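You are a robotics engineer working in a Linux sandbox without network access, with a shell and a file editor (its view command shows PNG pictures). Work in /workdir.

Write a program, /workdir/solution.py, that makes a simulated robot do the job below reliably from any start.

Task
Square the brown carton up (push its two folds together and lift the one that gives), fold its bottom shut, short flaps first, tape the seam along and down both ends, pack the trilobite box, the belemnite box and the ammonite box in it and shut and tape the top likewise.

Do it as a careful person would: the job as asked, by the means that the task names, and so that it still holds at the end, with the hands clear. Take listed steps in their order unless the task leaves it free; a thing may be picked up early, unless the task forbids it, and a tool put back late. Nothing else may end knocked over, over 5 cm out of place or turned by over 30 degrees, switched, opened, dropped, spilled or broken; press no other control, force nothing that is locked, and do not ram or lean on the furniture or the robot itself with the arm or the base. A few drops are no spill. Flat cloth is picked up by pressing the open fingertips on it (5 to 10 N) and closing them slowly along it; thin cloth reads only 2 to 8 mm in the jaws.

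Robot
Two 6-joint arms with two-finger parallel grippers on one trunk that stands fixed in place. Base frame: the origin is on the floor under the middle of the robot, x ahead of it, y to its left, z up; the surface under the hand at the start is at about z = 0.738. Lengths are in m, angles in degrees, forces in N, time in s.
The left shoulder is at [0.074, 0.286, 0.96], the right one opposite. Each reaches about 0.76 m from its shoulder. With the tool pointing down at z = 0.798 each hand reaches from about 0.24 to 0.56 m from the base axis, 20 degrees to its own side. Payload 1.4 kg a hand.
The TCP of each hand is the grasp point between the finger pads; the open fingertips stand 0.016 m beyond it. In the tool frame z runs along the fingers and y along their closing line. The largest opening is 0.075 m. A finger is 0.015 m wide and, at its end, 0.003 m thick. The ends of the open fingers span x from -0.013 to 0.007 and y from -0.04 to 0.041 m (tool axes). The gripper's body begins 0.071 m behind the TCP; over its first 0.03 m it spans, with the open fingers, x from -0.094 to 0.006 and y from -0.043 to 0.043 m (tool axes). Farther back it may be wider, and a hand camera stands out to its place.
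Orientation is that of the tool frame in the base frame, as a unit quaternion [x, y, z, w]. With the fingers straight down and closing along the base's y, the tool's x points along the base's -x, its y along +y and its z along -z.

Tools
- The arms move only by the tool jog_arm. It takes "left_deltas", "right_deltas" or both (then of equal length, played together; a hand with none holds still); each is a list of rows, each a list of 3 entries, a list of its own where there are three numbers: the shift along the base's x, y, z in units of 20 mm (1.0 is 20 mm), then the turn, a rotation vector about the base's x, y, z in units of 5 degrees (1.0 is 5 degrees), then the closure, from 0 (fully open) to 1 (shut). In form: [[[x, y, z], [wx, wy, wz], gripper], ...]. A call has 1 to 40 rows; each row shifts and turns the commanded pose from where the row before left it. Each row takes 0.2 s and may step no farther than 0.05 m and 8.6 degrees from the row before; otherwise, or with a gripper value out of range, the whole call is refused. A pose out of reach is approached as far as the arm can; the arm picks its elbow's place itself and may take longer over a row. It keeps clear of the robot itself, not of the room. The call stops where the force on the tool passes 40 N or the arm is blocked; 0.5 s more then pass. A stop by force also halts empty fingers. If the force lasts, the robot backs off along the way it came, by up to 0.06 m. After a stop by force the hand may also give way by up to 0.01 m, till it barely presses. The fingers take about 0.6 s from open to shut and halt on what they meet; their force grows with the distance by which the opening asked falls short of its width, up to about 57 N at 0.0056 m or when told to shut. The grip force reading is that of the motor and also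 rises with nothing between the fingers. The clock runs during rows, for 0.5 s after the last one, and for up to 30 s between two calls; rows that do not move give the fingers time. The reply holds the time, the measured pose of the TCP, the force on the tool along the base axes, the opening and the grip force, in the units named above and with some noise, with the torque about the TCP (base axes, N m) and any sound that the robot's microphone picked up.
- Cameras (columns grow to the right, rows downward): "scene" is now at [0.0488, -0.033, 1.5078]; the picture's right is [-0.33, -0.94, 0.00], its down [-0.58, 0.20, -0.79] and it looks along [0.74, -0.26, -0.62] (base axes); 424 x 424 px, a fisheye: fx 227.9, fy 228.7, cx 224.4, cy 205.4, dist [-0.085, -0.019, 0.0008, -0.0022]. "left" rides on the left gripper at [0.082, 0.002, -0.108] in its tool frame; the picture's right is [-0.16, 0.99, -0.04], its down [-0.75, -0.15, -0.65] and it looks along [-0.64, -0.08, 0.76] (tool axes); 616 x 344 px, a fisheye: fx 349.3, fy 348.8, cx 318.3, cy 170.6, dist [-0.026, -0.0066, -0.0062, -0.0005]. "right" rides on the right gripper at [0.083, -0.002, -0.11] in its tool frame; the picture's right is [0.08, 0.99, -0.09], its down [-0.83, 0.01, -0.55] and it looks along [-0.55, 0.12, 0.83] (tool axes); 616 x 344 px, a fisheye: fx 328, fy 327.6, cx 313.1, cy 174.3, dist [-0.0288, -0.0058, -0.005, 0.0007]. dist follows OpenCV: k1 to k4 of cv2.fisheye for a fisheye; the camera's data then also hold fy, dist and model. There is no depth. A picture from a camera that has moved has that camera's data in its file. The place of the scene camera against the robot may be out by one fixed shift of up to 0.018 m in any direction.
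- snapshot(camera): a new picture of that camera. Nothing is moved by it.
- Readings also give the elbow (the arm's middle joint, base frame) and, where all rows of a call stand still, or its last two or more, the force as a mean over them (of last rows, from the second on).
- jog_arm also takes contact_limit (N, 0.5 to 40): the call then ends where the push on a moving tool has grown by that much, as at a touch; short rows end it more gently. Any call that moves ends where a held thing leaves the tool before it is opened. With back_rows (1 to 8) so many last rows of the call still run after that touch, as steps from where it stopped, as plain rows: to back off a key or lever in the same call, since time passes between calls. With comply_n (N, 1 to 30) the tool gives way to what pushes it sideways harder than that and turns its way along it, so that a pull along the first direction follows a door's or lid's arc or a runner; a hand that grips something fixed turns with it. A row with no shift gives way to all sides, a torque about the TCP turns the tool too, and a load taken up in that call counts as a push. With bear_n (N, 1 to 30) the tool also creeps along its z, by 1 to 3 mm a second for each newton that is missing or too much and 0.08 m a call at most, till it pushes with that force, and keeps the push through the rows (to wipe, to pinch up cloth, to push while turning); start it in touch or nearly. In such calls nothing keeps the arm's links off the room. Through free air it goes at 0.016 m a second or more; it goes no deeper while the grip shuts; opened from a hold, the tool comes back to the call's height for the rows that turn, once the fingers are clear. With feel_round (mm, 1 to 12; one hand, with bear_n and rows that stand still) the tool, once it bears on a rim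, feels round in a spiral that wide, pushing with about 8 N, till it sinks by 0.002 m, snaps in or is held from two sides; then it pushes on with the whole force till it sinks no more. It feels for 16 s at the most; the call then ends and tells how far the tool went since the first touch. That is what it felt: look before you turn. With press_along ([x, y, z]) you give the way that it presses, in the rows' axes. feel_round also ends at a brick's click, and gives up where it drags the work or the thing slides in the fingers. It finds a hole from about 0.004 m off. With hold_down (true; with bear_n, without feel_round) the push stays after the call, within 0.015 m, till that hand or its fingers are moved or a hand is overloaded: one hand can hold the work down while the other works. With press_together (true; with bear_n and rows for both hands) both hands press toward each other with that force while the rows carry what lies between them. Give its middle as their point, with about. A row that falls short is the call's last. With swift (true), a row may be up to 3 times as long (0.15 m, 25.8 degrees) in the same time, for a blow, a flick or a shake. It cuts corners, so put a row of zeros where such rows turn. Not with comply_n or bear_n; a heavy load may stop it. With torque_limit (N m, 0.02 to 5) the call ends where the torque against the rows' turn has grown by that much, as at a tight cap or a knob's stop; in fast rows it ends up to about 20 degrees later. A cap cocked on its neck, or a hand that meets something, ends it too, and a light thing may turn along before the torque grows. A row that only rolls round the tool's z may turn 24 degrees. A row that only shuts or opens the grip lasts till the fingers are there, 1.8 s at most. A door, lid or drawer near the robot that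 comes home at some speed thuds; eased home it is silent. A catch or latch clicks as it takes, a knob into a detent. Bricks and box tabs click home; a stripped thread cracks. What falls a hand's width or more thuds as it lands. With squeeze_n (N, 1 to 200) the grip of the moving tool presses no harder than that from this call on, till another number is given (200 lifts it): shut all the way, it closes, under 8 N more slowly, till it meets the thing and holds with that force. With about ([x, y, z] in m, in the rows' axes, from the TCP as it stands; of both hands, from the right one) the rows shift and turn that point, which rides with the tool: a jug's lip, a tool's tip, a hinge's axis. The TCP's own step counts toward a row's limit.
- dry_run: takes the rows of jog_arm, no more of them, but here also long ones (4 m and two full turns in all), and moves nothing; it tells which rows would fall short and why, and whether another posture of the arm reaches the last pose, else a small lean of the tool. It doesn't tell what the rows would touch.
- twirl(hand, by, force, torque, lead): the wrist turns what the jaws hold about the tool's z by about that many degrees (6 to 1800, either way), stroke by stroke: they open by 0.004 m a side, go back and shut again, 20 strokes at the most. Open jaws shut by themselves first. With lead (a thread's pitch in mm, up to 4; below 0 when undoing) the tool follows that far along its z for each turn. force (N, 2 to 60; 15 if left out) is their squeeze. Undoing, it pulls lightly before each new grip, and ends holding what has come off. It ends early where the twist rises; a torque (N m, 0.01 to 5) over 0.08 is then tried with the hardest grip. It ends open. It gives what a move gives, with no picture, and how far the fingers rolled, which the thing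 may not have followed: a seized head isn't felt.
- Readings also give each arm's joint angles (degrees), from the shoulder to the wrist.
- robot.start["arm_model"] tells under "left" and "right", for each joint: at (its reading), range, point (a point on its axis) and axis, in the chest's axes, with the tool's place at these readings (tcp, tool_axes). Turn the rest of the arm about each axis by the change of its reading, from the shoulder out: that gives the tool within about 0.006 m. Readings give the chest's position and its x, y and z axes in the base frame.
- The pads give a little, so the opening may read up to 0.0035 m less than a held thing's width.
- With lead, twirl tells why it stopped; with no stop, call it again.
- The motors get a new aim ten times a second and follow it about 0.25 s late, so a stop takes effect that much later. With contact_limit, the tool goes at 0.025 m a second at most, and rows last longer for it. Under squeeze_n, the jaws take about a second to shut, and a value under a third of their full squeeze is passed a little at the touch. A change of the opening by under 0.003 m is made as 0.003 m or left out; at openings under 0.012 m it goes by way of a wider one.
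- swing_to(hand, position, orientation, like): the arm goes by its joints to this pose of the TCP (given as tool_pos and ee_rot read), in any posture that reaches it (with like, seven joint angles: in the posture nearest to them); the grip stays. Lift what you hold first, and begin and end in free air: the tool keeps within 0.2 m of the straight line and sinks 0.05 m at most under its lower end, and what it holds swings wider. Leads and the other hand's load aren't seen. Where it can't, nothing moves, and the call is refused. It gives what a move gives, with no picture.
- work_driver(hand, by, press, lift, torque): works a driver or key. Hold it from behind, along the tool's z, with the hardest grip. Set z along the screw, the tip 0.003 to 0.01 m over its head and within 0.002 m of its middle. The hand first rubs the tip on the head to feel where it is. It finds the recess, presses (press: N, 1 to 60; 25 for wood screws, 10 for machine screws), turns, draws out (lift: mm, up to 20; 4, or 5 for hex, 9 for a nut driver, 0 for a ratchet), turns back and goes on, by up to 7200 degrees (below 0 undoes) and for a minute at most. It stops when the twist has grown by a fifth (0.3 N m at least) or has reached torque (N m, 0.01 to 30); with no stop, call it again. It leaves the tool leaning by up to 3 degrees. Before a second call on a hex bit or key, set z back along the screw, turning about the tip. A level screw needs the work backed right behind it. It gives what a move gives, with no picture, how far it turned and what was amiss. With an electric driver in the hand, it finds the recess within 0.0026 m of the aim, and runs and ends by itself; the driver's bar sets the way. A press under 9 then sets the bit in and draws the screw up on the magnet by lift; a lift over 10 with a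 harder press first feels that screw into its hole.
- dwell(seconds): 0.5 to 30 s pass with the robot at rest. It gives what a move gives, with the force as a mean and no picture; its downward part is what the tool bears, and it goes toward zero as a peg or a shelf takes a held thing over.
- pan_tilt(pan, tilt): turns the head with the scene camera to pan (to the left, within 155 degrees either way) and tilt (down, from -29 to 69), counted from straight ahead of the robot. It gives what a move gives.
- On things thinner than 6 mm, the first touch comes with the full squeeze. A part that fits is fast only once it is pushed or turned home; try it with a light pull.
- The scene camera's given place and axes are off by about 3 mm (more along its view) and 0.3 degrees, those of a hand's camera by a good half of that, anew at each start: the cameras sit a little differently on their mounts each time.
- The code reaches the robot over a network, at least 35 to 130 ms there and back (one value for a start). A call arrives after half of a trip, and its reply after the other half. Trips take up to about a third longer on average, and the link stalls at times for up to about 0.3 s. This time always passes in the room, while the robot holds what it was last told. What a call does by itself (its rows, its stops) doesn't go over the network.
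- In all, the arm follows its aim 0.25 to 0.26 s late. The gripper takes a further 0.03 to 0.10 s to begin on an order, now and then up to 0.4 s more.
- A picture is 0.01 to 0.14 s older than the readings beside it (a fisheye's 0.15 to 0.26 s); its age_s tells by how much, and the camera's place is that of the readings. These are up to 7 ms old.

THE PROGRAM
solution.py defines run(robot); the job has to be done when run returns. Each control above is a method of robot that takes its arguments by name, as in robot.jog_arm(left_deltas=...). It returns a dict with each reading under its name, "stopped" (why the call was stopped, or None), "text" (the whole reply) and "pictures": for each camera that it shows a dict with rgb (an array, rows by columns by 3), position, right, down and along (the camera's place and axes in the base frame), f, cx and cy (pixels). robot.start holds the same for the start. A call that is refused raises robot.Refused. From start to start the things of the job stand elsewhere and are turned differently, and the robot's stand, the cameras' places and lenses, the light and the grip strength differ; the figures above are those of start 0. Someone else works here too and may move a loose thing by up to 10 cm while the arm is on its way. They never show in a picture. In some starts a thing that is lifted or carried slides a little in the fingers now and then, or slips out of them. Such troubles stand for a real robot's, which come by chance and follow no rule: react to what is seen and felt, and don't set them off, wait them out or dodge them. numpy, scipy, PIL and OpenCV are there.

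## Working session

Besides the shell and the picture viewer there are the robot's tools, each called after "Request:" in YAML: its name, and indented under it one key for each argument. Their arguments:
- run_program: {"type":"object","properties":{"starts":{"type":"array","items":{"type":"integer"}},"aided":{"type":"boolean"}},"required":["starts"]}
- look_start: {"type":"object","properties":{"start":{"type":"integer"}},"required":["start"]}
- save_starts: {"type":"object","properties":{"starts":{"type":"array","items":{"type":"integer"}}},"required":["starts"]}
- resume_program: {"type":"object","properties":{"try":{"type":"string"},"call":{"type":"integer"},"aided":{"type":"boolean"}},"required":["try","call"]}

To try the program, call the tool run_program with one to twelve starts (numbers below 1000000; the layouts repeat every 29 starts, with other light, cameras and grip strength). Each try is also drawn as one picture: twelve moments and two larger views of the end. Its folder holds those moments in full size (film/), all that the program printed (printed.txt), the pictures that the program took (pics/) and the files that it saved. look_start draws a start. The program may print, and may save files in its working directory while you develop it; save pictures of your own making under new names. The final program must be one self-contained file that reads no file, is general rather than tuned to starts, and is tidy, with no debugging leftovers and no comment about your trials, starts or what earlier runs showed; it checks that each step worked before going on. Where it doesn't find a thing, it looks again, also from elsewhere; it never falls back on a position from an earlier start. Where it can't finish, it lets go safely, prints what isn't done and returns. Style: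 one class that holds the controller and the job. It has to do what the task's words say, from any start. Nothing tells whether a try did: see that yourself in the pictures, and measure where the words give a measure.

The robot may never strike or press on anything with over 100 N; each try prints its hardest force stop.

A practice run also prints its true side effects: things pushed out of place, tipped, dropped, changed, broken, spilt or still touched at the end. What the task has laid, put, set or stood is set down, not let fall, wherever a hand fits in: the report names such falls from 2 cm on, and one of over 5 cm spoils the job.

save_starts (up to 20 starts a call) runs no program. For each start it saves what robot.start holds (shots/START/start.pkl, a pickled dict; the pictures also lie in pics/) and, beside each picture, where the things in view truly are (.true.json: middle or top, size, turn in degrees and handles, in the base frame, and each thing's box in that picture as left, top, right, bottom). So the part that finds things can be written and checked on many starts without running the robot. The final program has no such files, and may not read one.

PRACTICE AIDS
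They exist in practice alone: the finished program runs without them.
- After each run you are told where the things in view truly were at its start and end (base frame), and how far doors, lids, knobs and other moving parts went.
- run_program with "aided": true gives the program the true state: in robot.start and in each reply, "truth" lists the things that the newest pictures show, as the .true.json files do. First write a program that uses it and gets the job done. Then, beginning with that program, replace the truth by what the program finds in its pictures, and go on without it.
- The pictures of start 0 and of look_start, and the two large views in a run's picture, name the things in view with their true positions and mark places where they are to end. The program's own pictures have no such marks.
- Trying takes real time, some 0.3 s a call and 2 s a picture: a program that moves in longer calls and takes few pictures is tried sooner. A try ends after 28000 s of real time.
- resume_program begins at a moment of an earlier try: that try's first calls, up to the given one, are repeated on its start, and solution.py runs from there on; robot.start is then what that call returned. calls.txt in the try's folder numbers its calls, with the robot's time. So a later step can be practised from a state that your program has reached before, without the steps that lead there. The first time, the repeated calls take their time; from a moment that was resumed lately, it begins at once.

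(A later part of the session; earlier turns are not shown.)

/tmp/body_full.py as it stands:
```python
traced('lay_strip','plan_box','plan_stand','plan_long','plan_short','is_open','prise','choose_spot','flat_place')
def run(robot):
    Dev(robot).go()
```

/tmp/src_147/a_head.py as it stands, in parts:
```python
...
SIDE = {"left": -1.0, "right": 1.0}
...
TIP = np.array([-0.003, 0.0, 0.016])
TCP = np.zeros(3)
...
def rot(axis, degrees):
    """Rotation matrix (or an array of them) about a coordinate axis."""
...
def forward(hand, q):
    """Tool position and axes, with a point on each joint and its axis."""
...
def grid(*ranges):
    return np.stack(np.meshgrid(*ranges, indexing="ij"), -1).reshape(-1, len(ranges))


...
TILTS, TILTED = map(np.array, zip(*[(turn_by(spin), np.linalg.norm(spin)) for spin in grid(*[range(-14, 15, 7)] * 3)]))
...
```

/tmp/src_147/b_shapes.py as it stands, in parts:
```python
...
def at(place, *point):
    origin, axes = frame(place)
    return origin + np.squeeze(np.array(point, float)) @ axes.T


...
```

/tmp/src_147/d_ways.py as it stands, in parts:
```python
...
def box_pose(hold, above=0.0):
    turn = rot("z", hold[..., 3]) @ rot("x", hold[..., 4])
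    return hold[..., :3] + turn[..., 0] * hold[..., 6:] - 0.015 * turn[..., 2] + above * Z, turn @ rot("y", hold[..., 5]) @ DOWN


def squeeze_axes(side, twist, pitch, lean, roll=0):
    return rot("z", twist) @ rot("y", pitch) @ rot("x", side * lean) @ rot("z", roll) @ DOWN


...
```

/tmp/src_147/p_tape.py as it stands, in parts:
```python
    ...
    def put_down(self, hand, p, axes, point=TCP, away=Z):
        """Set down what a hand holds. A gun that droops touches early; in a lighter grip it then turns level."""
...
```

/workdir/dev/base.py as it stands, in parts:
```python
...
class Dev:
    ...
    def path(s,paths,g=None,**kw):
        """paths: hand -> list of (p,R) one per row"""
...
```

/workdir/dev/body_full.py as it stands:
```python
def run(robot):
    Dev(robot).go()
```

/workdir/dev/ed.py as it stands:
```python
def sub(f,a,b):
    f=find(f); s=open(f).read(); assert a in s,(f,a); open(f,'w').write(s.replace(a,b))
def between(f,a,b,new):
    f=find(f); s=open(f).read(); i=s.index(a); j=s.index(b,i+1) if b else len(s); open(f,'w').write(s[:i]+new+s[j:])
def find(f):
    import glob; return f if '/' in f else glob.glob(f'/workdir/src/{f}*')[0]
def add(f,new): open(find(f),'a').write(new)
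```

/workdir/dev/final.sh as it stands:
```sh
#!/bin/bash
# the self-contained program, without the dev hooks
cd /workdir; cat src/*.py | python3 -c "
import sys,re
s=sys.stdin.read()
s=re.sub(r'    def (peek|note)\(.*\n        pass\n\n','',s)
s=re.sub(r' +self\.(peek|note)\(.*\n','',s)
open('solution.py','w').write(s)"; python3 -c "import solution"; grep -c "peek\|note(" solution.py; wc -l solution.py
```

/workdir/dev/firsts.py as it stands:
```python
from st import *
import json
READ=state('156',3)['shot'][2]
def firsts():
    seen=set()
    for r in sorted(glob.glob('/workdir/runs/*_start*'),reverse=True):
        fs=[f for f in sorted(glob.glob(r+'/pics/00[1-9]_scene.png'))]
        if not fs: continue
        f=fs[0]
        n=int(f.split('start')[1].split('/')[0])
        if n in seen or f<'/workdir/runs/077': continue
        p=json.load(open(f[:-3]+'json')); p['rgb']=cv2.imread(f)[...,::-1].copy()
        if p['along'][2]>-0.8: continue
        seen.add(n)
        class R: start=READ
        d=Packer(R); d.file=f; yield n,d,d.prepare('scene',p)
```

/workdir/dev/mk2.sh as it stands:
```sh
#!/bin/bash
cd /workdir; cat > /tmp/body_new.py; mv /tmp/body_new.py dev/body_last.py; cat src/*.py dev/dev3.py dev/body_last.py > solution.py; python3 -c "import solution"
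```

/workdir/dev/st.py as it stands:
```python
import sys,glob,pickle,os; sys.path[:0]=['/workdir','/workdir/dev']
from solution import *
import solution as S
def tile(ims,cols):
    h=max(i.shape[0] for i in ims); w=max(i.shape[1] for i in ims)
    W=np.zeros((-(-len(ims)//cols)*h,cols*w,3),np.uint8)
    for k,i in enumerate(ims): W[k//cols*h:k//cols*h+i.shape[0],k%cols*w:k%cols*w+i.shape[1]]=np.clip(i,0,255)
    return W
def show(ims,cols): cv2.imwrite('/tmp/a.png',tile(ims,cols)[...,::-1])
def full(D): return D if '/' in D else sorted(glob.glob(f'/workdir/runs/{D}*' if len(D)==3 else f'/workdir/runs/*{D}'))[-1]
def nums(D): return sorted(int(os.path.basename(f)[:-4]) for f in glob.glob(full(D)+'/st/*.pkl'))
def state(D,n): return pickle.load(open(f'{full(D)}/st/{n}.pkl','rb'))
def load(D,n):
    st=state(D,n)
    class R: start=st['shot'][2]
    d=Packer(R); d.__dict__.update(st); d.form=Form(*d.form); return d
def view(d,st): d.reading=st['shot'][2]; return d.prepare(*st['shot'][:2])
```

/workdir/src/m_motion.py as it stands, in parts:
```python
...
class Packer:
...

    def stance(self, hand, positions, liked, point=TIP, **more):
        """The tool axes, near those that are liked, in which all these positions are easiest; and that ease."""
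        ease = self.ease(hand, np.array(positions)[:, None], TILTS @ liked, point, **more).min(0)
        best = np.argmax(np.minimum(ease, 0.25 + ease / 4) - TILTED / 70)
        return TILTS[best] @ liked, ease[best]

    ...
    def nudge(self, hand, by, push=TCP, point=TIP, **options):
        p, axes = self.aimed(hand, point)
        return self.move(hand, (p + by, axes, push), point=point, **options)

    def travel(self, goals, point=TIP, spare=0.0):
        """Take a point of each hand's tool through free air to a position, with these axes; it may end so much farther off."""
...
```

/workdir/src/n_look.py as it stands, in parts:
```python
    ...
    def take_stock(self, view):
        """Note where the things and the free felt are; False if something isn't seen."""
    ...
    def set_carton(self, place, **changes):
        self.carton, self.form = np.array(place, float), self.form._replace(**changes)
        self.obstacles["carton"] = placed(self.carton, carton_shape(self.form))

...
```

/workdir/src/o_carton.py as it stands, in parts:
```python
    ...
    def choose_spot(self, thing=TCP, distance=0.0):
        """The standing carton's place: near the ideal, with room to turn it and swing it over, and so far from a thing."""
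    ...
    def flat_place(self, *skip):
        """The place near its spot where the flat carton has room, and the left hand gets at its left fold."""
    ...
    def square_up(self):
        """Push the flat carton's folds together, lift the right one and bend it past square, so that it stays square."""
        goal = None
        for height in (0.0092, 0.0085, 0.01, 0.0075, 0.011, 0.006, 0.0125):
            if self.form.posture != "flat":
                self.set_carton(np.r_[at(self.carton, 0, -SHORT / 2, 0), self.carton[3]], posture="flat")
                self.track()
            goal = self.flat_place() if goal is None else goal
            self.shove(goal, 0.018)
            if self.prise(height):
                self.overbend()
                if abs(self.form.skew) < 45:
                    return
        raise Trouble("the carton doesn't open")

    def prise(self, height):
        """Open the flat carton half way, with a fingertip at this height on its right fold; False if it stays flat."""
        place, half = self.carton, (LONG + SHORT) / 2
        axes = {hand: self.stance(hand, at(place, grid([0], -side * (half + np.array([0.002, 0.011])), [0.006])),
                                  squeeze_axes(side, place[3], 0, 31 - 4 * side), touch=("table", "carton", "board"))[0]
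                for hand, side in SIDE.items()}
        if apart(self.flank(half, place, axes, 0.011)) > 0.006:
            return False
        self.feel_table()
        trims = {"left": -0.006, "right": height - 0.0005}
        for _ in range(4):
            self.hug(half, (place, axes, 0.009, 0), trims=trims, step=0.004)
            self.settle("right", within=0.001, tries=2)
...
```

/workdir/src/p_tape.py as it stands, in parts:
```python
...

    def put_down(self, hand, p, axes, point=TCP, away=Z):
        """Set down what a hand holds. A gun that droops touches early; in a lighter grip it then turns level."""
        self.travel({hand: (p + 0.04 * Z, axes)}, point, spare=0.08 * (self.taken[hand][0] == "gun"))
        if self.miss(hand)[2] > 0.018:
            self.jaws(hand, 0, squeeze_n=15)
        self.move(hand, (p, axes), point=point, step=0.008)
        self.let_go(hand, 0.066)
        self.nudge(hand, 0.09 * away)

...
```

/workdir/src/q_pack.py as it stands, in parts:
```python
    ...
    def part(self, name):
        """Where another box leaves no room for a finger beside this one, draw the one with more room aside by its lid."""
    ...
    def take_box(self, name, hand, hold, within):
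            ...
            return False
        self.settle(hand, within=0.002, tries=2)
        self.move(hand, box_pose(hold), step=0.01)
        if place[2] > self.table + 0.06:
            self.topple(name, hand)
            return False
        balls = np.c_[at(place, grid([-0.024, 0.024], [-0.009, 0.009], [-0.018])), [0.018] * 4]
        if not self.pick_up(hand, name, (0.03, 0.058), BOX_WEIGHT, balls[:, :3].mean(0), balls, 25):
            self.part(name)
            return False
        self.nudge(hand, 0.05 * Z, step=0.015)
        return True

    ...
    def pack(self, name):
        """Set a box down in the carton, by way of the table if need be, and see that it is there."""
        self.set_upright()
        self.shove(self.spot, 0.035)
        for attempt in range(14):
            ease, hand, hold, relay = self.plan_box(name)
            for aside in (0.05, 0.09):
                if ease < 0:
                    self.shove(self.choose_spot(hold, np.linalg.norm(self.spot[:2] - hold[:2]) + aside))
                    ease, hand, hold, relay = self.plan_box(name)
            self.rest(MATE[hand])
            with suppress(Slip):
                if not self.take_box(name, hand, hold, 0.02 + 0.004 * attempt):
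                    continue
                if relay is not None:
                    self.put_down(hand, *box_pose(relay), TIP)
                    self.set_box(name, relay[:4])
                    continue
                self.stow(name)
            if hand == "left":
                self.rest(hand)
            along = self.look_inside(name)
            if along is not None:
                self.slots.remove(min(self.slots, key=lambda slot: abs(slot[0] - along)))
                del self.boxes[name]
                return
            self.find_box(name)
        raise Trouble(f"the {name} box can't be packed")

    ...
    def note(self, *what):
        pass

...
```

View /tmp/a.png

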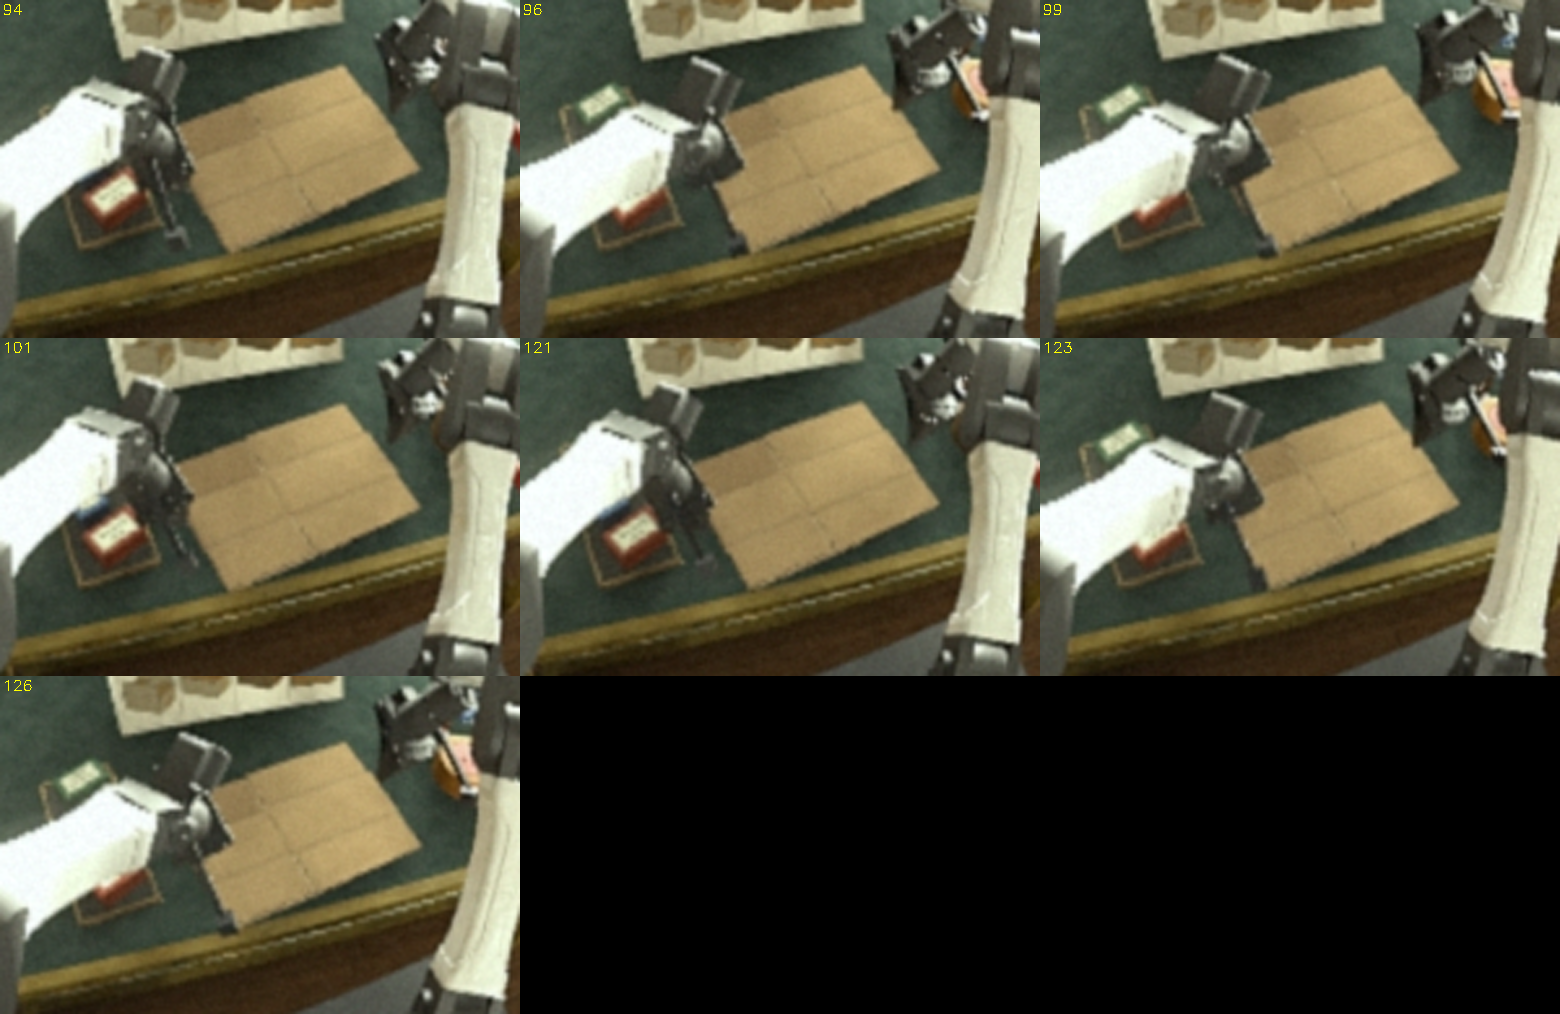

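```bash
cd /workdir && python3 - <<'E'
import glob,collections
H=collections.Counter();L=[]
for d in sorted(glob.glob('runs/1[0-5]*')):
    try: c=[l.split() for l in open(d+'/calls.txt')]
    except: continue
    if not c or c[0][0]!='1' or len(c)<400: continue
    T=[0]+[float(x[1]) for x in c]; dt=[b-a for a,b in zip(T,T[1:])]
    k=[i for i,x in enumerate(c) if x[3]=='dwell' and dt[i]>14]
    if not k: continue
    segs=''.join('S' if x[3]=='snapshot' else 'j' for x in c[:k[0]]).split('S')
    idx=[i for i,x in enumerate(c[:k[0]]) if x[3]=='dwell'][-1]
    segs=''.join('S' if x[3]=='snapshot' else 'j' for x in c[idx:k[0]]).split('S')
    n=sum(len(s)>=7 for s in segs); s=int(d.split('start')[1])
    H[n]+=1
    if n>1: L.append((d[5:8],s,s%29,n))
print(sorted(H.items()));print(L)
E
sed -n 1,75p dev/dev3.py | cut -c1-260
```

```text
[(1, 231), (2, 7), (3, 2), (5, 2), (15, 1)]
[('112', 500001, 12, 5), ('112', 500006, 17, 2), ('112', 500011, 22, 3), ('121', 500022, 4, 2), ('127', 500043, 25, 3), ('130', 500059, 12, 5), ('138', 500072, 25, 2), ('145', 500117, 12, 2), ('147', 500120, 15, 2), ('147', 500124, 19, 2), ('157', 500163, 0, 2), ('159', 500175, 12, 15)]


import pickle, glob, time, sys
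A=np.array
def r3(v,n=3): return str(np.round(np.asarray(v,float),n).tolist()).replace('.0,',',').replace('.0]',']').replace(', ',',').replace('-0,','0,').replace('-0]','0]')
def mm(p): p=A(p,float); return r3(np.r_[p[:3]*1e3,p[3:]],0).replace(',nan','')
class Dev(Packer):
    SKIP=('robot','reading','logf','recf','steps')
    def __init__(s,robot,run=None,n=None):
        s.n=0; s.truth={}; s.extra=''
        super().__init__(robot)
        if run: s.__dict__.update(pickle.load(open(glob.glob(f'/workdir/runs/{run}*/st/{n}.pkl')[0],'rb')))
        s.form=Form(*s.form); s.obstacles['stand']=BODY; s.logf=open('log.txt','w'); import os; os.makedirs('st',exist_ok=True)
        for t in robot.start.get('truth') or []: s.truth[t['name']]=dict(t,n=s.n)
    def log(s,*a): print(*a,file=s.logf,flush=True)
    def peek(s,camera='scene'): s.call('snapshot',camera=camera)
    def note(s,*a): s.log('  note',*[('%.3g'%v if isinstance(v,float) else r3(v) if isinstance(v,np.ndarray) else v) for v in a])
    def track(s,*a,**k):
        old=s.carton; r=super().track(*a,**k); t=s.true_carton() if s.truth else None
        s.log('  seen',mm(s.carton[:2]),'%.0f'%s.carton[3],'moved %.0f'%(r*1e3),'sk%.0f'%s.form.skew*int(abs(s.form.skew)>4.5),'q%.2f'%s.q,'' if t is None else 'err'+mm((s.carton-t[:4])[:2])+'%.0f'%wrap(s.carton[3]-t[3],180)); return r
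    def match(s,*a):
        r=super().match(*a); s.q=r[2]; return r
    def go(s,first=0,last=99):
        def logged(i,name,f):
            s.log('==',i,name,'call',s.n); s.began=s.n; s.step=i
            try: f()
            except (Trouble,s.robot.Refused) as e: s.log('TROUBLE',e); raise
            s.peek()
            if i==S[-1][0]: s.log('== DONE')
        S=list(enumerate(Packer.steps(s)))[first:last+1]; s.steps=lambda:[(name,partial(logged,i,name,f)) for i,(name,f) in S]
        try: s.work()
        except Exception as e:
            import traceback; s.log('TROUBLE crash',traceback.format_exc()[-500:].replace('\n',' '))
    def force(s,h,point=None):
        q=s.joints(h); point=s.aim[h][3] if point is None else point; t0=s.torques(h,q,TCP,point)[1]
        J=np.transpose([s.torques(h,q,e,point)[1]-t0 for e in np.eye(3)])*COMPLIANCE[:,None]
        return np.linalg.lstsq(J,q-s.goal[h]-COMPLIANCE*t0,rcond=None)[0]
    def where(s):
        f=sys._getframe(2); o=[]
        while f:
            if f.f_code.co_name not in('sweep','move','nudge','<lambda>','<listcomp>','call','play','look','run','<module>','wrapped') and 'self' in f.f_locals and f.f_locals['self'] is s: o.append(f.f_code.co_name)
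            f=f.f_back
        return '<'.join(o[:2])
    def call(s,name,**a):
        r=super().call(name,**a); s.n+=1
        for t in r.get('truth') or []: s.truth[t['name']]=dict(t,n=s.n)
        if name=='snapshot':
            st={k:v for k,v in s.__dict__.items() if k not in s.SKIP}; st['form']=tuple(s.form)
            if name=='snapshot':
                c=a['camera']; d=r['pictures'][c]; st['shot']=(c,d,{k:v for k,v in s.reading.items() if k not in('pictures','text','truth')},s.where())
                cv2.imwrite(f'v{s.n:03d}_{c}.png',d['rgb'][...,::-1]); s.log('  #',s.n,c,s.change())
            pickle.dump(st,open(f'st/{s.n}.pkl','wb'))
        if name=='swing_to': s.log('  SWING',s.n,a['hand'],r.get('stopped'))
        if name=='jog_arm':
            ex=' '.join(k[:24]+':'+str(v)[:60] for k,v in r.items() if not k.startswith(('left_','right_','chest','head','left joints','right joints')) and k not in('t','text','truth','pictures','stopped') and v and 'so far' not in k and 'stopped' not in k)
            s.extra=ex
            if r['stopped']: s.log('  STOP',r['stopped'][10:130],r.get('heard') or '')
        return r
    def play(s,paths,**o):
        aims={h:p[-1] for h,p in paths.items()}; warn={}
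        for h,p in paths.items():
            P,R=A([a[0] for a in p]),A([a[1] for a in p]); m=s.margin(h,P,R).min()
            if m<0: warn[h[0]+':MARGIN']=round(m)
            for k,g in s.gaps(h,P,R,max(s.width(h)*bool(s.load[h][0]),(1-s.closure[h])*.075),len(paths)==1 and s.aim[MATE[h]],('table','carton','gun')).items():
                if g.min()<0 and (k!='carton' or 'travel' in s.where()): warn[h[0]+':'+k]=round(g.min()*1e3)
        ok=super().play(paths,**o)
        if warn: s.extra+=' NEAR '+str(warn)
        s.log(s.n,f"t{s.reading['t']:.0f}",s.where(),' | '.join(f"{h[0]} {mm(s.pose(h,a[3])[0])} e{mm(s.pose(h,a[3])[0]-a[0]-a[1]@a[3])}{' F'+r3(s.force(h),0) if np.any(a[2]) else ''} w{s.width(h)*1e3:.0f} q{r3(s.joints(h),0)}" for h,a in aims.items()),s.extra
        return ok
    def true_carton(s):
        T=s.truth; n=max(t.get('n',0) for t in T.values()); c=T['brown carton']; F={k[13:]:A(t['centre']) for k,t in T.items() if t.get('n',0)==n and k.startswith('brown') and 'centre' in t}
        P=[(F[a]+F[b])/2 for a,b in(('','back wall'),('left wall','right wall'),*[(f'{i} {e} flap',f'{j} {e} flap') for e in('top','bottom') for i,j in(('left','right'),('front','back'))]) if a in F and b in F]
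        return np.r_[P[0] if P else [np.nan]*3,[wrap(c['yaw']+90),c['tilt']] if '' in F else [np.nan]*2]
    def change(s):
        T=s.truth
```

```bash
cd /workdir && for r in 130_start500059 145_start500117; do echo "#### $r"; sed -n '/^== 2/,/^== 3/p' runs/$r/log.txt | grep -E "note|unfold|feel_table.* F" | cut -c1-175 | head -42; done
```

```text
#### 130_start500059
57 t104 feel_table<prise l [445,-145,742] e[-2,7,-1] F[0,-2,-4] w0 q[42,69,51,34,76,51] | r [440,-516,746] e[-1,-1,3] F[0,0,-4] w0 q[-38,68,52,69,62,-39] 
  note 0.34 0.00309 0.00541
  note 0.34 0.00269 0.00787
67 t118 unfold<prise l [450,-163,746] e[3,1,3] F[0,-7,-1] w0 q[43,72,45,35,75,52] | r [446,-483,852] e[4,-29,-5] F[0,11,-2] w0 q[-34,49,62,72,65,-33] 
  note 0.00317
68 t120 unfold<prise l [451,-162,746] e[4,2,3] F[0,-4,-1] w0 q[43,72,45,35,75,52] | r [432,-504,750] e[-9,0,-5] F[1,4,2] w0 q[-37,66,56,69,64,-37] 
73 t125 feel_table<prise l [443,-149,746] e[-5,1,2] F[1,-2,-5] w0 q[46,69,49,37,86,49] | r [441,-516,744] e[-1,-3,1] F[0,1,-4] w0 q[-38,68,51,69,63,-38] 
  note 0.34 0.00324 0.00546
  note 0.34 0.00254 0.00672
  note 0.339 0.00347 0.00664
  note 0.34 0.003 0.00905
91 t148 unfold<prise l [449,-163,747] e[1,-1,5] F[0,-6,-1] w0 q[46,72,44,38,85,50] | r [449,-482,855] e[5,-30,-3] F[0,11,-3] w0 q[-34,49,61,72,64,-33] 
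  note 0.0034
92 t150 unfold<prise l [450,-161,746] e[1,0,3] F[0,-3,-1] w0 q[46,72,44,38,86,50] | r [437,-503,751] e[-5,-2,-4] F[1,4,1] w0 q[-37,66,55,69,64,-37] 
102 t162 feel_table<prise l [441,-152,743] e[-2,9,0] F[0,-2,-5] w0 q[43,69,52,33,77,53] | r [441,-525,745] e[-2,-2,2] F[0,1,-4] w0 q[-37,63,59,62,68,-37] 
  note 0.341 0.00274 0.00536
  note 0.34 0.00342 0.00815
  note 0.341 0.00266 0.00896
116 t180 unfold<prise l [447,-170,746] e[5,1,4] F[0,-7,-1] w0 q[44,72,45,35,76,54] | r [447,-488,858] e[4,-26,-1] F[0,10,-3] w0 q[-32,45,65,68,70,-31] 
  note 0.00442
117 t182 unfold<prise l [448,-169,746] e[5,2,3] F[0,-4,-1] w0 q[44,72,45,35,76,53] | r [431,-511,754] e[-12,0,-2] F[1,4,1] w0 q[-36,60,63,62,70,-35] 
122 t187 feel_table<prise l [443,-155,744] e[0,4,1] F[0,-2,-4] w0 q[43,69,52,32,77,53] | r [444,-523,744] e[-2,-2,1] F[0,1,-3] w0 q[-36,64,58,63,69,-37] 
  note 0.341 0.00274 0.0046
  note 0.34 0.00282 0.00502
  note 0.34 0.00381 0.00625
136 t205 unfold<prise l [447,-168,746] e[4,2,4] F[0,-6,-1] w0 q[44,71,47,33,76,54] | r [453,-486,857] e[7,-25,1] F[0,10,-3] w0 q[-31,46,64,68,70,-31] 
  note 0.00417
137 t207 unfold<prise l [448,-167,746] e[5,3,4] F[0,-4,-1] w0 q[43,71,47,33,76,54] | r [436,-509,751] e[-10,1,-3] F[1,4,1] w0 q[-35,61,62,63,70,-35] 
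147 t220 feel_table<prise l [441,-155,745] e[1,6,1] F[1,-2,-5] w0 q[43,73,43,40,74,47] | r [444,-524,744] e[-2,-1,1] F[0,1,-3] w0 q[-36,65,56,64,69,-37] 
  note 0.339 0.00412 0.00682
  note 0.34 0.00241 0.00999
157 t234 unfold<prise l [446,-173,746] e[6,0,3] F[0,-5,-1] w0 q[43,76,37,40,73,48] | r [442,-458,858] e[-3,5,-1] F[0,6,-1] w0 q[-30,47,64,73,67,-31] 
  note 0.0335
158 t236 unfold<prise l [446,-173,746] e[6,0,3] F[0,-3,-1] w0 q[43,77,37,40,73,48] | r [438,-360,888] e[-5,0,-3] F[0,3,-1] w0 q[-18,33,80,66,67,-18] 
#### 145_start500117
61 t103 feel_table<prise l [454,-139,743] e[-3,6,-1] F[0,-1,-4] w0 q[44,69,49,37,86,48] | r [452,-509,748] e[1,-2,5] F[0,0,-5] w0 q[-38,69,50,70,62,-37] 
  note 0.339 0.00379 0.00441
  note 0.339 0.00438 0.00658
  note 0.34 0.00361 0.00819
75 t120 unfold<prise l [461,-158,747] e[4,-2,5] F[0,-6,-1] w0 q[45,73,42,39,85,49] | r [456,-476,854] e[4,-30,-5] F[0,11,-2] w0 q[-33,50,60,72,64,-32] 
  note 0.00425
76 t122 unfold<prise l [461,-157,747] e[4,-1,5] F[0,-3,-1] w0 q[45,73,42,39,85,49] | r [444,-497,752] e[-7,-1,-5] F[2,4,1] w0 q[-36,66,54,70,64,-36] 
86 t133 feel_table<prise l [450,-140,744] e[-5,7,1] F[1,-1,-5] w0 q[44,69,49,38,86,48] | r [444,-511,744] e[-3,-3,1] F[0,1,-4] w0 q[-38,68,52,69,62,-38] 
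  note 0.338 0.00433 0.00406
  note 0.339 0.00391 0.0061
  note 0.339 0.00449 0.00871
97 t149 unfold<prise l [461,-160,748] e[6,-2,6] F[0,-5,-1] w0 q[45,73,42,38,85,49] | r [447,-447,856] e[-2,1,-2] F[1,6,-1] w0 q[-31,50,61,76,61,-30] 
  note 0.0324
98 t151 unfold<prise l [461,-159,746] e[6,-1,4] F[0,-3,-1] w0 q[45,73,42,38,85,49] | r [448,-349,884] e[-3,-4,-6] F[0,3,-1] w0 q[-20,36,77,67,60,-17] 
```

```bash
cd /workdir && cat > dev/t_prise.py <<'E'
from st import *
import re
rows=[]
for f in sorted(glob.glob('/workdir/runs/*/log.txt')):
    if f<'/workdir/runs/078': continue
    L=open(f).read().split('\n'); yaw=None; note=None
    for i,l in enumerate(L):
        if l.startswith('  seen'): yaw=float(l.split()[2])
        if l.startswith('  note') and len(l.split())==4 and l.split()[1].startswith('0.3'): note=list(map(float,l.split()[1:]))
        if 'unfold<prise' in l and L[i+1].startswith('  note') and len(L[i+1].split())==2 and note:
            qs=[np.array(eval(q),float) for q in re.findall(r'q(\[[^\]]*\])',l)]
            r=[]
            for h,q in zip(('left','right'),qs):
                a=rot('z',-yaw)@forward(h,q)[1]
                r+=[np.degrees(np.arctan2(abs(a[1,2]),-a[2,2])),np.degrees(np.arcsin(a[2,0])),np.degrees(np.arcsin(a[1,0]))]
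            n=int(f.split('start')[1].split('/')[0])
            rows.append([int(f[14:17]),n%1000,n%29,yaw,*r,note[1]*1e3,note[2]*1e3,float(L[i+1].split()[1])*1e3])
A=np.array(rows); ok=(A[:,-1]>18)&(A[:,-1]<50)
np.set_printoptions(suppress=True,precision=1,linewidth=150)
print(len(A),ok.sum()); print('run start layout yaw | L lean pitch twist | R lean pitch twist | left right open'); print(A[~ok])
print(np.percentile(A[ok],[0,5,25,50,75,95,100],axis=0)[:,3:])
print(A[ok&(A[:,2]==12)])
E
dev/py dev/t_prise.py
cat > /tmp/t.py <<'E'
from firsts import *
done=set()
for n,d,v in firsts():
    if n%29 in done: continue
    done.add(n%29); d.take_stock(v); d.spot=d.choose_spot(); p=d.flat_place('gun'); d.set_carton(p); del d.obstacles['gun']; r=[]
    for h,side in SIDE.items():
        a,e=d.stance(h, at(p, grid([0], -side * (0.17 + np.array([0.002, 0.011])), [0.006])),squeeze_axes(side, p[3], 0, 31 - 4 * side), touch=("table", "carton", "board"))
        a=rot('z',-p[3])@a; r+=[np.degrees(np.arctan2(abs(a[1,2]),-a[2,2])),np.degrees(np.arcsin(a[2,0])),np.degrees(np.arcsin(a[1,0])),e*100]
    if abs(r[0]-35)+abs(r[1])+abs(r[4]-27)+abs(r[5])>1: print(n,n%29,np.round(p,2),np.round(r).astype(int))
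    if len(done)==29: break
E
dev/py /tmp/t.py
```

```text
184 169
run start layout yaw | L lean pitch twist | R lean pitch twist | left right open
[[ 91.   30.    0.    6.   35.2   1.7   2.   17.1 -16.7  16.2   6.1   7.3   2.6]
 [ 91.   49.   19.  -16.   41.1  -0.3   1.8  30.5   1.   -2.7   7.8   9.   78.9]
 [ 93.   30.    0.    3.   35.6  -5.2   0.2  18.6 -16.9  15.4   5.5   6.5   2.9]
 [ 93.   30.    0.   -1.   35.8 -11.8   0.8  19.4 -16.2  15.2   4.6   6.8   2.6]
 [ 94.   40.   10.  -12.   34.  -18.7  -6.2  21.2  -6.9  -0.9   4.1   8.1   4.9]
 [107.  912.   12.   -4.   29.3  -6.1  -8.7  17.2  -5.4   2.1   1.6   7.6   2.6]
 [107.  912.   12.   -1.   23.9 -15.4  -8.1  23.4 -12.1   1.9   4.1   7.    2.3]
 [127.   43.   25.    7.   30.8  -2.3  -1.3  21.4  -4.3   0.9   2.6   8.2   1.1]
 [127.   43.   25.    8.   31.5  -2.   -2.1  14.9  -3.5   0.9   3.1   7.5   2.5]
 [130.   59.   12.   -1.   30.2  -6.3  -7.9  22.8 -10.7   2.8   2.7   7.9   3.2]
 [130.   59.   12.   -1.   22.5 -12.8  -6.3  23.2 -12.1   2.9   3.    9.1   3.4]
 [130.   59.   12.    0.   29.8  -5.9  -8.1  16.2 -11.9   2.3   2.7   9.    4.4]
 [130.   59.   12.    0.   30.5  -6.5  -8.1  16.4 -11.9   1.3   3.8   6.2   4.2]
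 [138.   72.   25.   -0.   37.1  -2.   -0.4  21.4  -5.5   1.4   2.7   7.7   3.4]
 [145.  117.   12.   -1.   22.2 -13.2  -6.4  23.4 -11.7   2.8   3.6   8.2   4.2]]
[[-18.   22.4 -18.9 -11.9   9.5 -14.8  -5.1   1.6   7.6  28.9]
 [-17.   25.7 -16.5  -8.8  20.2  -9.6  -3.1   2.1   7.7  30.2]
 [-15.   30.2 -11.7  -6.5  25.2  -2.9  -1.5   2.8   8.4  31.6]
 [-11.   35.6  -8.5  -1.8  26.5  -0.3  -0.1   3.5   8.9  32.9]
 [ -8.   38.   -4.    0.   28.2   1.6   1.3   4.1   9.5  34.3]
 [  1.6  43.2   0.4   2.2  30.9   3.3   4.    5.4  10.4  35.5]
 [  9.   46.5   3.2   8.1  33.8  11.1  15.5   7.7  11.5  37.4]]
[[ 91.   42.   12.    5.   22.4  -8.1  -8.3  19.8  -9.5   8.6   3.6   9.9  31.3]
 [107.  912.   12.    0.   30.2  -6.3  -7.9  21.2  -8.8   3.    3.    9.4  32.3]
 [123.   30.   12.    6.   30.1   0.9  -0.6  20.6  -7.7   9.8   2.7  10.7  31.6]
 [130.   59.   12.    1.   31.   -6.3  -1.6  21.8  -8.1   2.4   2.4  10.   33.5]
 [143.   88.   12.   -1.   30.2  -6.8  -7.1  28.3  -8.2   4.9   2.6  10.3  35.1]
 [145.  117.   12.   -1.   23.  -13.8  -6.5  28.6  -7.8   3.8   4.5   8.7  32.4]]
500183 20 [  0.46  -0.23   0.74 -15.  ] [ 41  -1 -14 100  27   0   0 100]
500182 19 [ 0.43 -0.24  0.74  5.  ] [ 28  -1   0  76  27   0   0 100]
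500181 18 [  0.48  -0.24   0.74 -10.  ] [ 34  -7  -7  96  27   0   0 100]
500180 17 [  0.43  -0.26   0.74 -15.  ] [ 25 -12   1  74  27   0   0 100]
500179 16 [ 0.37 -0.25  0.74  0.  ] [ 28   0   0 100  27   0   0 100]
500178 15 [ 0.44 -0.33  0.74  0.  ] [ 22 -14   2 100  20  -7   0 100]
500177 14 [  0.46  -0.23   0.74 -15.  ] [ 40  -8  -7 100  27   0   0 100]
500176 13 [  0.45  -0.24   0.74 -15.  ] [ 33  -7  -7  90  27   0   0 100]
500175 12 [ 0.44 -0.35  0.74  5.  ] [ 23 -15   2  73  19  -7   7 100]
500174 11 [  0.46  -0.23   0.74 -15.  ] [ 40  -8  -7 100  27   0   0 100]
500173 10 [  0.45  -0.27   0.74 -10.  ] [ 26 -13   1  86  27   0   0 100]
500172 9 [  0.45  -0.27   0.74 -10.  ] [ 26 -13   1  53  27   0   0 100]
500192 0 [ 0.39 -0.36  0.74 -5.  ] [ 20 -13  -5  78  27   0   0  75]
500190 27 [  0.46  -0.23   0.74 -15.  ] [ 41  -1 -14 100  27   0   0 100]
500170 7 [  0.46  -0.23   0.74 -15.  ] [ 33  -7  -7  59  27   0   0 100]
500169 6 [  0.38  -0.34   0.74 -10.  ] [ 27  -6   0  39  27   0   0 100]
500168 5 [ 0.41 -0.28  0.74 -5.  ] [ 21  -6   1  90  27   0   0 100]
500167 4 [ 0.49 -0.28  0.74  5.  ] [ 22  -8   1  62  19  -7   7 100]
500166 3 [ 0.46 -0.28  0.74 -5.  ] [ 28  -6   0  40  27   0   0 100]
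500162 28 [  0.46  -0.23   0.74 -15.  ] [ 40  -8  -7 100  27   0   0 100]
500160 26 [  0.45  -0.27   0.74 -10.  ] [ 26 -13   1  64  27   0   0 100]
500158 24 [  0.42  -0.24   0.74 -15.  ] [ 33  -7   0 100  27   0   0 100]
500157 23 [  0.46  -0.23   0.74 -15.  ] [ 40  -8  -7 100  27   0   0 100]
500156 22 [ 0.45 -0.31  0.74 -5.  ] [ 27 -13   1  95  27   0   0  73]
500155 21 [  0.42  -0.25   0.74 -15.  ] [ 25 -12   1  97  27   0   0 100]
```

```bash
cd /workdir && python3 - <<'E'
import sys; sys.path.insert(0,'dev')
from ed import *
sub('m','def stance(self, hand, positions, liked, point=TIP, **more):','def stance(self, hand, positions, liked, point=TIP, enough=1, **more):')
sub('m','np.minimum(ease, 0.25 + ease / 4) - TILTED / 70','np.minimum(ease, 0.25 + np.minimum(ease, enough) / 4) - TILTED / 70')
sub('o','squeeze_axes(side, place[3], 0, 31 - 4 * side), touch=("table", "carton", "board"))[0]','squeeze_axes(side, place[3], 0, 31 - 4 * side), enough=0, touch=("table", "carton", "board"))[0]')
sub('o','(0.0092, 0.0085, 0.01, 0.0075, 0.011, 0.006, 0.0125)','(0.0092, 0.0105, 0.0095, 0.0115, 0.008, 0.0125, 0.0065)')
sub('q','''            self.part(name)
            return False
        self.nudge(hand, 0.05 * Z, step=0.015)''','''            self.part(name)
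            return False
        self.nudge(hand, BOX_LIFT * Z, step=0.015)''')
sub('q','self.put_down(hand, *box_pose(relay), TIP)','self.put_down(hand, *box_pose(relay), TIP, BOX_LIFT)')
sub('p','def put_down(self, hand, p, axes, point=TCP, away=Z):','def put_down(self, hand, p, axes, point=TCP, above=0.04, away=Z):')
sub('p','self.travel({hand: (p + 0.04 * Z, axes)}, point, spare=0.08','self.travel({hand: (p + above * Z, axes)}, point, spare=0.08')
E
sed -n 28,37p src/d_ways.py; grep -n "stance(" src/*.py | cut -c1-170; grep -n "put_down(" src/*.py | cut -c1-150; grep -n "^TILT" src/*.py
```

```text
HOIST = np.array([[-0.105, -0.004, -30], [-0.095, 0.05, -32], [-0.068, 0.1, -35], [-0.03, 0.147, -40], [-0.008, 0.167, -45]])
# The point on the sloping backs of the shut fingers that presses on a flap's edge, and the corner where they end.
BACK, CORNER = np.array([[-0.025, 0, 0.001], [-0.012, 0, 0.016]])
# A hold on a box is the box's place, the hand's tilt sideways, its lean lengthways and how far from the middle it grips.
HOLDS = grid([0], [0], [0], (0, 180), (-24, -12, 0, 12, 24), (-53, -41, -29, -17, -5, 7, 19, 31, 43), (-0.016, 0))
STRAIGHT = (HOLDS[:, 4] == 0) & (HOLDS[:, 5] == -5) & (HOLDS[:, 6] < 0)
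# The boxes go into the carton in a row: how far along it, and with which tilt.
SLOTS = (-0.055, -20), (0.055, 20), (0, 0)


src/a_head.py:137:def box_distance(points, box):
src/m_motion.py:96:                gaps = (np.min([box_distance(centres, box) for box in boxes], 0) - radii) * worth
src/m_motion.py:119:    def stance(self, hand, positions, liked, point=TIP, enough=1, **more):
src/n_look.py:174:        start[2] += BOARD_HEIGHT * (box_distance(start[:3] + 0.005 * Z, self.obstacles["board"][0]) < 0)
src/n_look.py:352:        outer, inner = (np.array([box_distance(points, (centre, axes, half * [1, 1, k])) for centre, axes, half in boxes])
src/o_carton.py:107:                axes, ease = self.stance(hand, [p], rot("z", heading(p - shoulder(hand))) @ rot("y", -10) @ DOWN)
src/o_carton.py:219:        axes = {hand: self.stance(hand, at(place, grid([0], -side * (half + np.array([0.002, 0.011])), [0.006])),
src/p_tape.py:118:            axes = self.stance("right", [press, press + 0.08 * Z], frame(self.carton)[1] @ squeeze_axes(1, 0, -20, 28, 20),
src/p_tape.py:142:            axes = self.stance("left", [seam(0, 0.004), seam(aside, above)],
src/p_tape.py:418:        clear = np.min([box_distance(at_all(places, GUN_BALLS[:, :3]), box) - GUN_BALLS[:, 3] for box in busy], (0, 2))
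src/q_pack.py:61:                if box_distance(lid[:3] - 0.03 * Z, self.obstacles["board"][0]) < 0:
src/q_pack.py:82:        gap, other = min([(box_distance(at(self.boxes[name], border(0.03, 0.025, -0.02)), self.obstacles[other][0]).min(), other)
src/q_pack.py:91:            axes, ease = self.stance(hand, [p, p + way], rot("z", heading(p - shoulder(hand))) @ DOWN, touch=self.boxes)
src/q_pack.py:171:            self.travel({"right": (p, self.stance("right", [p], squeeze_axes(1, self.carton[3] + 90, pitch, 0))[0])})
src/p_tape.py:208:    def put_down(self, hand, p, axes, point=TCP, above=0.04, away=Z):
src/p_tape.py:288:        self.put_down("right", *self.gun_pose(place, grip))
src/p_tape.py:378:            self.put_down("right", p, axes, away=-axes[:, 2])
src/q_pack.py:198:                    self.put_down(hand, *box_pose(relay), TIP, BOX_LIFT)
src/q_pack.py:237:                    self.put_down(hand, *self.taken[hand][2])
src/a_head.py:151:TILTS, TILTED = map(np.array, zip(*[(turn_by(spin), np.linalg.norm(spin)) for spin in grid(*[range(-14, 15, 7)] * 3)]))
```

```bash
cd /workdir && python3 - <<'E'
import sys; sys.path.insert(0,'dev')
from ed import *
sub('m','np.minimum(ease, 0.25 + np.minimum(ease, enough) / 4) - TILTED / 70','np.minimum(ease, 0.25 + ease / 4).clip(max=enough) - TILTED / 70')
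sub('o','enough=0, ','enough=0.28, ')
sub('d','# The boxes go into the carton in a row','# A box is carried so high that it clears the board\'s rim even if it turns on end between the fingers.\nBOX_LIFT = 0.075\n# The boxes go into the carton in a row')
E
python3 dev/wrap.py; dev/mk2.sh < dev/body_full.py; dev/py /tmp/t.py
```

```text
500183 20 [  0.46  -0.23   0.74 -15.  ] [ 41  -1 -14 100  27   0   0 100]
500182 19 [ 0.43 -0.24  0.74  5.  ] [ 28  -1   0  76  27   0   0 100]
500181 18 [  0.48  -0.24   0.74 -10.  ] [ 34  -7  -7  96  27   0   0 100]
500180 17 [  0.43  -0.26   0.74 -15.  ] [ 25 -12   1  74  27   0   0 100]
500179 16 [ 0.37 -0.25  0.74  0.  ] [ 28   0   0 100  27   0   0 100]
500178 15 [ 0.44 -0.33  0.74  0.  ] [ 22 -14   2 100  20  -7   0 100]
500177 14 [  0.46  -0.23   0.74 -15.  ] [ 40  -8  -7 100  27   0   0 100]
500176 13 [  0.45  -0.24   0.74 -15.  ] [ 33  -7  -7  90  27   0   0 100]
500175 12 [ 0.44 -0.35  0.74  5.  ] [ 23 -15   2  73  19  -7   7 100]
500174 11 [  0.46  -0.23   0.74 -15.  ] [ 40  -8  -7 100  27   0   0 100]
500173 10 [  0.45  -0.27   0.74 -10.  ] [ 26 -13   1  86  27   0   0 100]
500172 9 [  0.45  -0.27   0.74 -10.  ] [ 26 -13   1  53  27   0   0 100]
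500192 0 [ 0.39 -0.36  0.74 -5.  ] [ 20 -13  -5  78  27   0   0  75]
500190 27 [  0.46  -0.23   0.74 -15.  ] [ 41  -1 -14 100  27   0   0 100]
500170 7 [  0.46  -0.23   0.74 -15.  ] [ 33  -7  -7  59  27   0   0 100]
500169 6 [  0.38  -0.34   0.74 -10.  ] [ 27  -6   0  39  27   0   0 100]
500168 5 [ 0.41 -0.28  0.74 -5.  ] [ 21  -6   1  90  27   0   0 100]
500167 4 [ 0.49 -0.28  0.74  5.  ] [ 22  -8   1  62  19  -7   7 100]
500166 3 [ 0.46 -0.28  0.74 -5.  ] [ 28  -6   0  40  27   0   0 100]
500162 28 [  0.46  -0.23   0.74 -15.  ] [ 40  -8  -7 100  27   0   0 100]
500160 26 [  0.45  -0.27   0.74 -10.  ] [ 26 -13   1  64  27   0   0 100]
500158 24 [  0.42  -0.24   0.74 -15.  ] [ 33  -7   0 100  27   0   0 100]
500157 23 [  0.46  -0.23   0.74 -15.  ] [ 40  -8  -7 100  27   0   0 100]
500156 22 [ 0.45 -0.31  0.74 -5.  ] [ 27 -13   1  95  27   0   0  73]
500155 21 [  0.42  -0.25   0.74 -15.  ] [ 25 -12   1  97  27   0   0 100]
```

```bash
cd /workdir && sed -i 's/touch=("table"/enough=0.28, touch=("table"/; s/if abs(r\[0\]-35).*>1:/if r[0]<30 or abs(r[4]-27)>1 or r[7]<60:/' /tmp/t.py; dev/py /tmp/t.py
```

```text
500180 17 [  0.43  -0.26   0.74 -15.  ] [ 26  -5  -7  25  27   0   0 100]
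500178 15 [ 0.44 -0.33  0.74  0.  ] [28 -7  0 31 20  0  0 67]
500175 12 [ 0.44 -0.35  0.74  5.  ] [29 -8  0 21 20 -6  0 65]
500172 9 [  0.45  -0.27   0.74 -10.  ] [ 27  -6  -7  26  27   0   0 100]
500192 0 [ 0.39 -0.36  0.74 -5.  ] [ 27 -13   1  46  27   0   0  75]
500169 6 [  0.38  -0.34   0.74 -10.  ] [ 27  -6   0  39  27   0   0 100]
500168 5 [ 0.41 -0.28  0.74 -5.  ] [ 28   1   0  27  27   0   0 100]
500167 4 [ 0.49 -0.28  0.74  5.  ] [29 -8  0 21 20 -6  0 38]
500166 3 [ 0.46 -0.28  0.74 -5.  ] [ 28  -6   0  40  27   0   0 100]
500160 26 [  0.45  -0.27   0.74 -10.  ] [ 27  -6  -7  30  27   0   0 100]
500155 21 [  0.42  -0.25   0.74 -15.  ] [ 26  -5  -7  49  27   0   0 100]
```

```bash
cd /workdir && python3 dev/wrap.py; dev/final.sh; wc -l solution.py; awk 'length>130' solution.py | wc -l; grep -n -E "peek|note\(|truth" solution.py | head; diff /tmp/final_157.py solution.py
```

```text
0
2379 solution.py
2379 solution.py
0
543a544,545
> # A box is carried so high that it clears the board's rim even if it turns on end between the fingers.
> BOX_LIFT = 0.075
683c685
<     def stance(self, hand, positions, liked, point=TIP, **more):
---
>     def stance(self, hand, positions, liked, point=TIP, enough=1, **more):
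686c688
<         best = np.argmax(np.minimum(ease, 0.25 + ease / 4) - TILTED / 70)
---
>         best = np.argmax(np.minimum(ease, 0.25 + ease / 4).clip(max=enough) - TILTED / 70)
1391c1393
<         for height in (0.0092, 0.0085, 0.01, 0.0075, 0.011, 0.006, 0.0125):
---
>         for height in (0.0092, 0.0105, 0.0095, 0.0115, 0.008, 0.0125, 0.0065):
1407c1409,1410
<                                   squeeze_axes(side, place[3], 0, 31 - 4 * side), touch=("table", "carton", "board"))[0]
---
>                                   squeeze_axes(side, place[3], 0, 31 - 4 * side),
>                                   enough=0.28, touch=("table", "carton", "board"))[0]
1781c1784
<     def put_down(self, hand, p, axes, point=TCP, away=Z):
---
>     def put_down(self, hand, p, axes, point=TCP, above=0.04, away=Z):
1783c1786
<         self.travel({hand: (p + 0.04 * Z, axes)}, point, spare=0.08 * (self.taken[hand][0] == "gun"))
---
>         self.travel({hand: (p + above * Z, axes)}, point, spare=0.08 * (self.taken[hand][0] == "gun"))
2248c2251
<         self.nudge(hand, 0.05 * Z, step=0.015)
---
>         self.nudge(hand, BOX_LIFT * Z, step=0.015)
2319c2322
<                     self.put_down(hand, *box_pose(relay), TIP)
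---
>                     self.put_down(hand, *box_pose(relay), TIP, BOX_LIFT)
```

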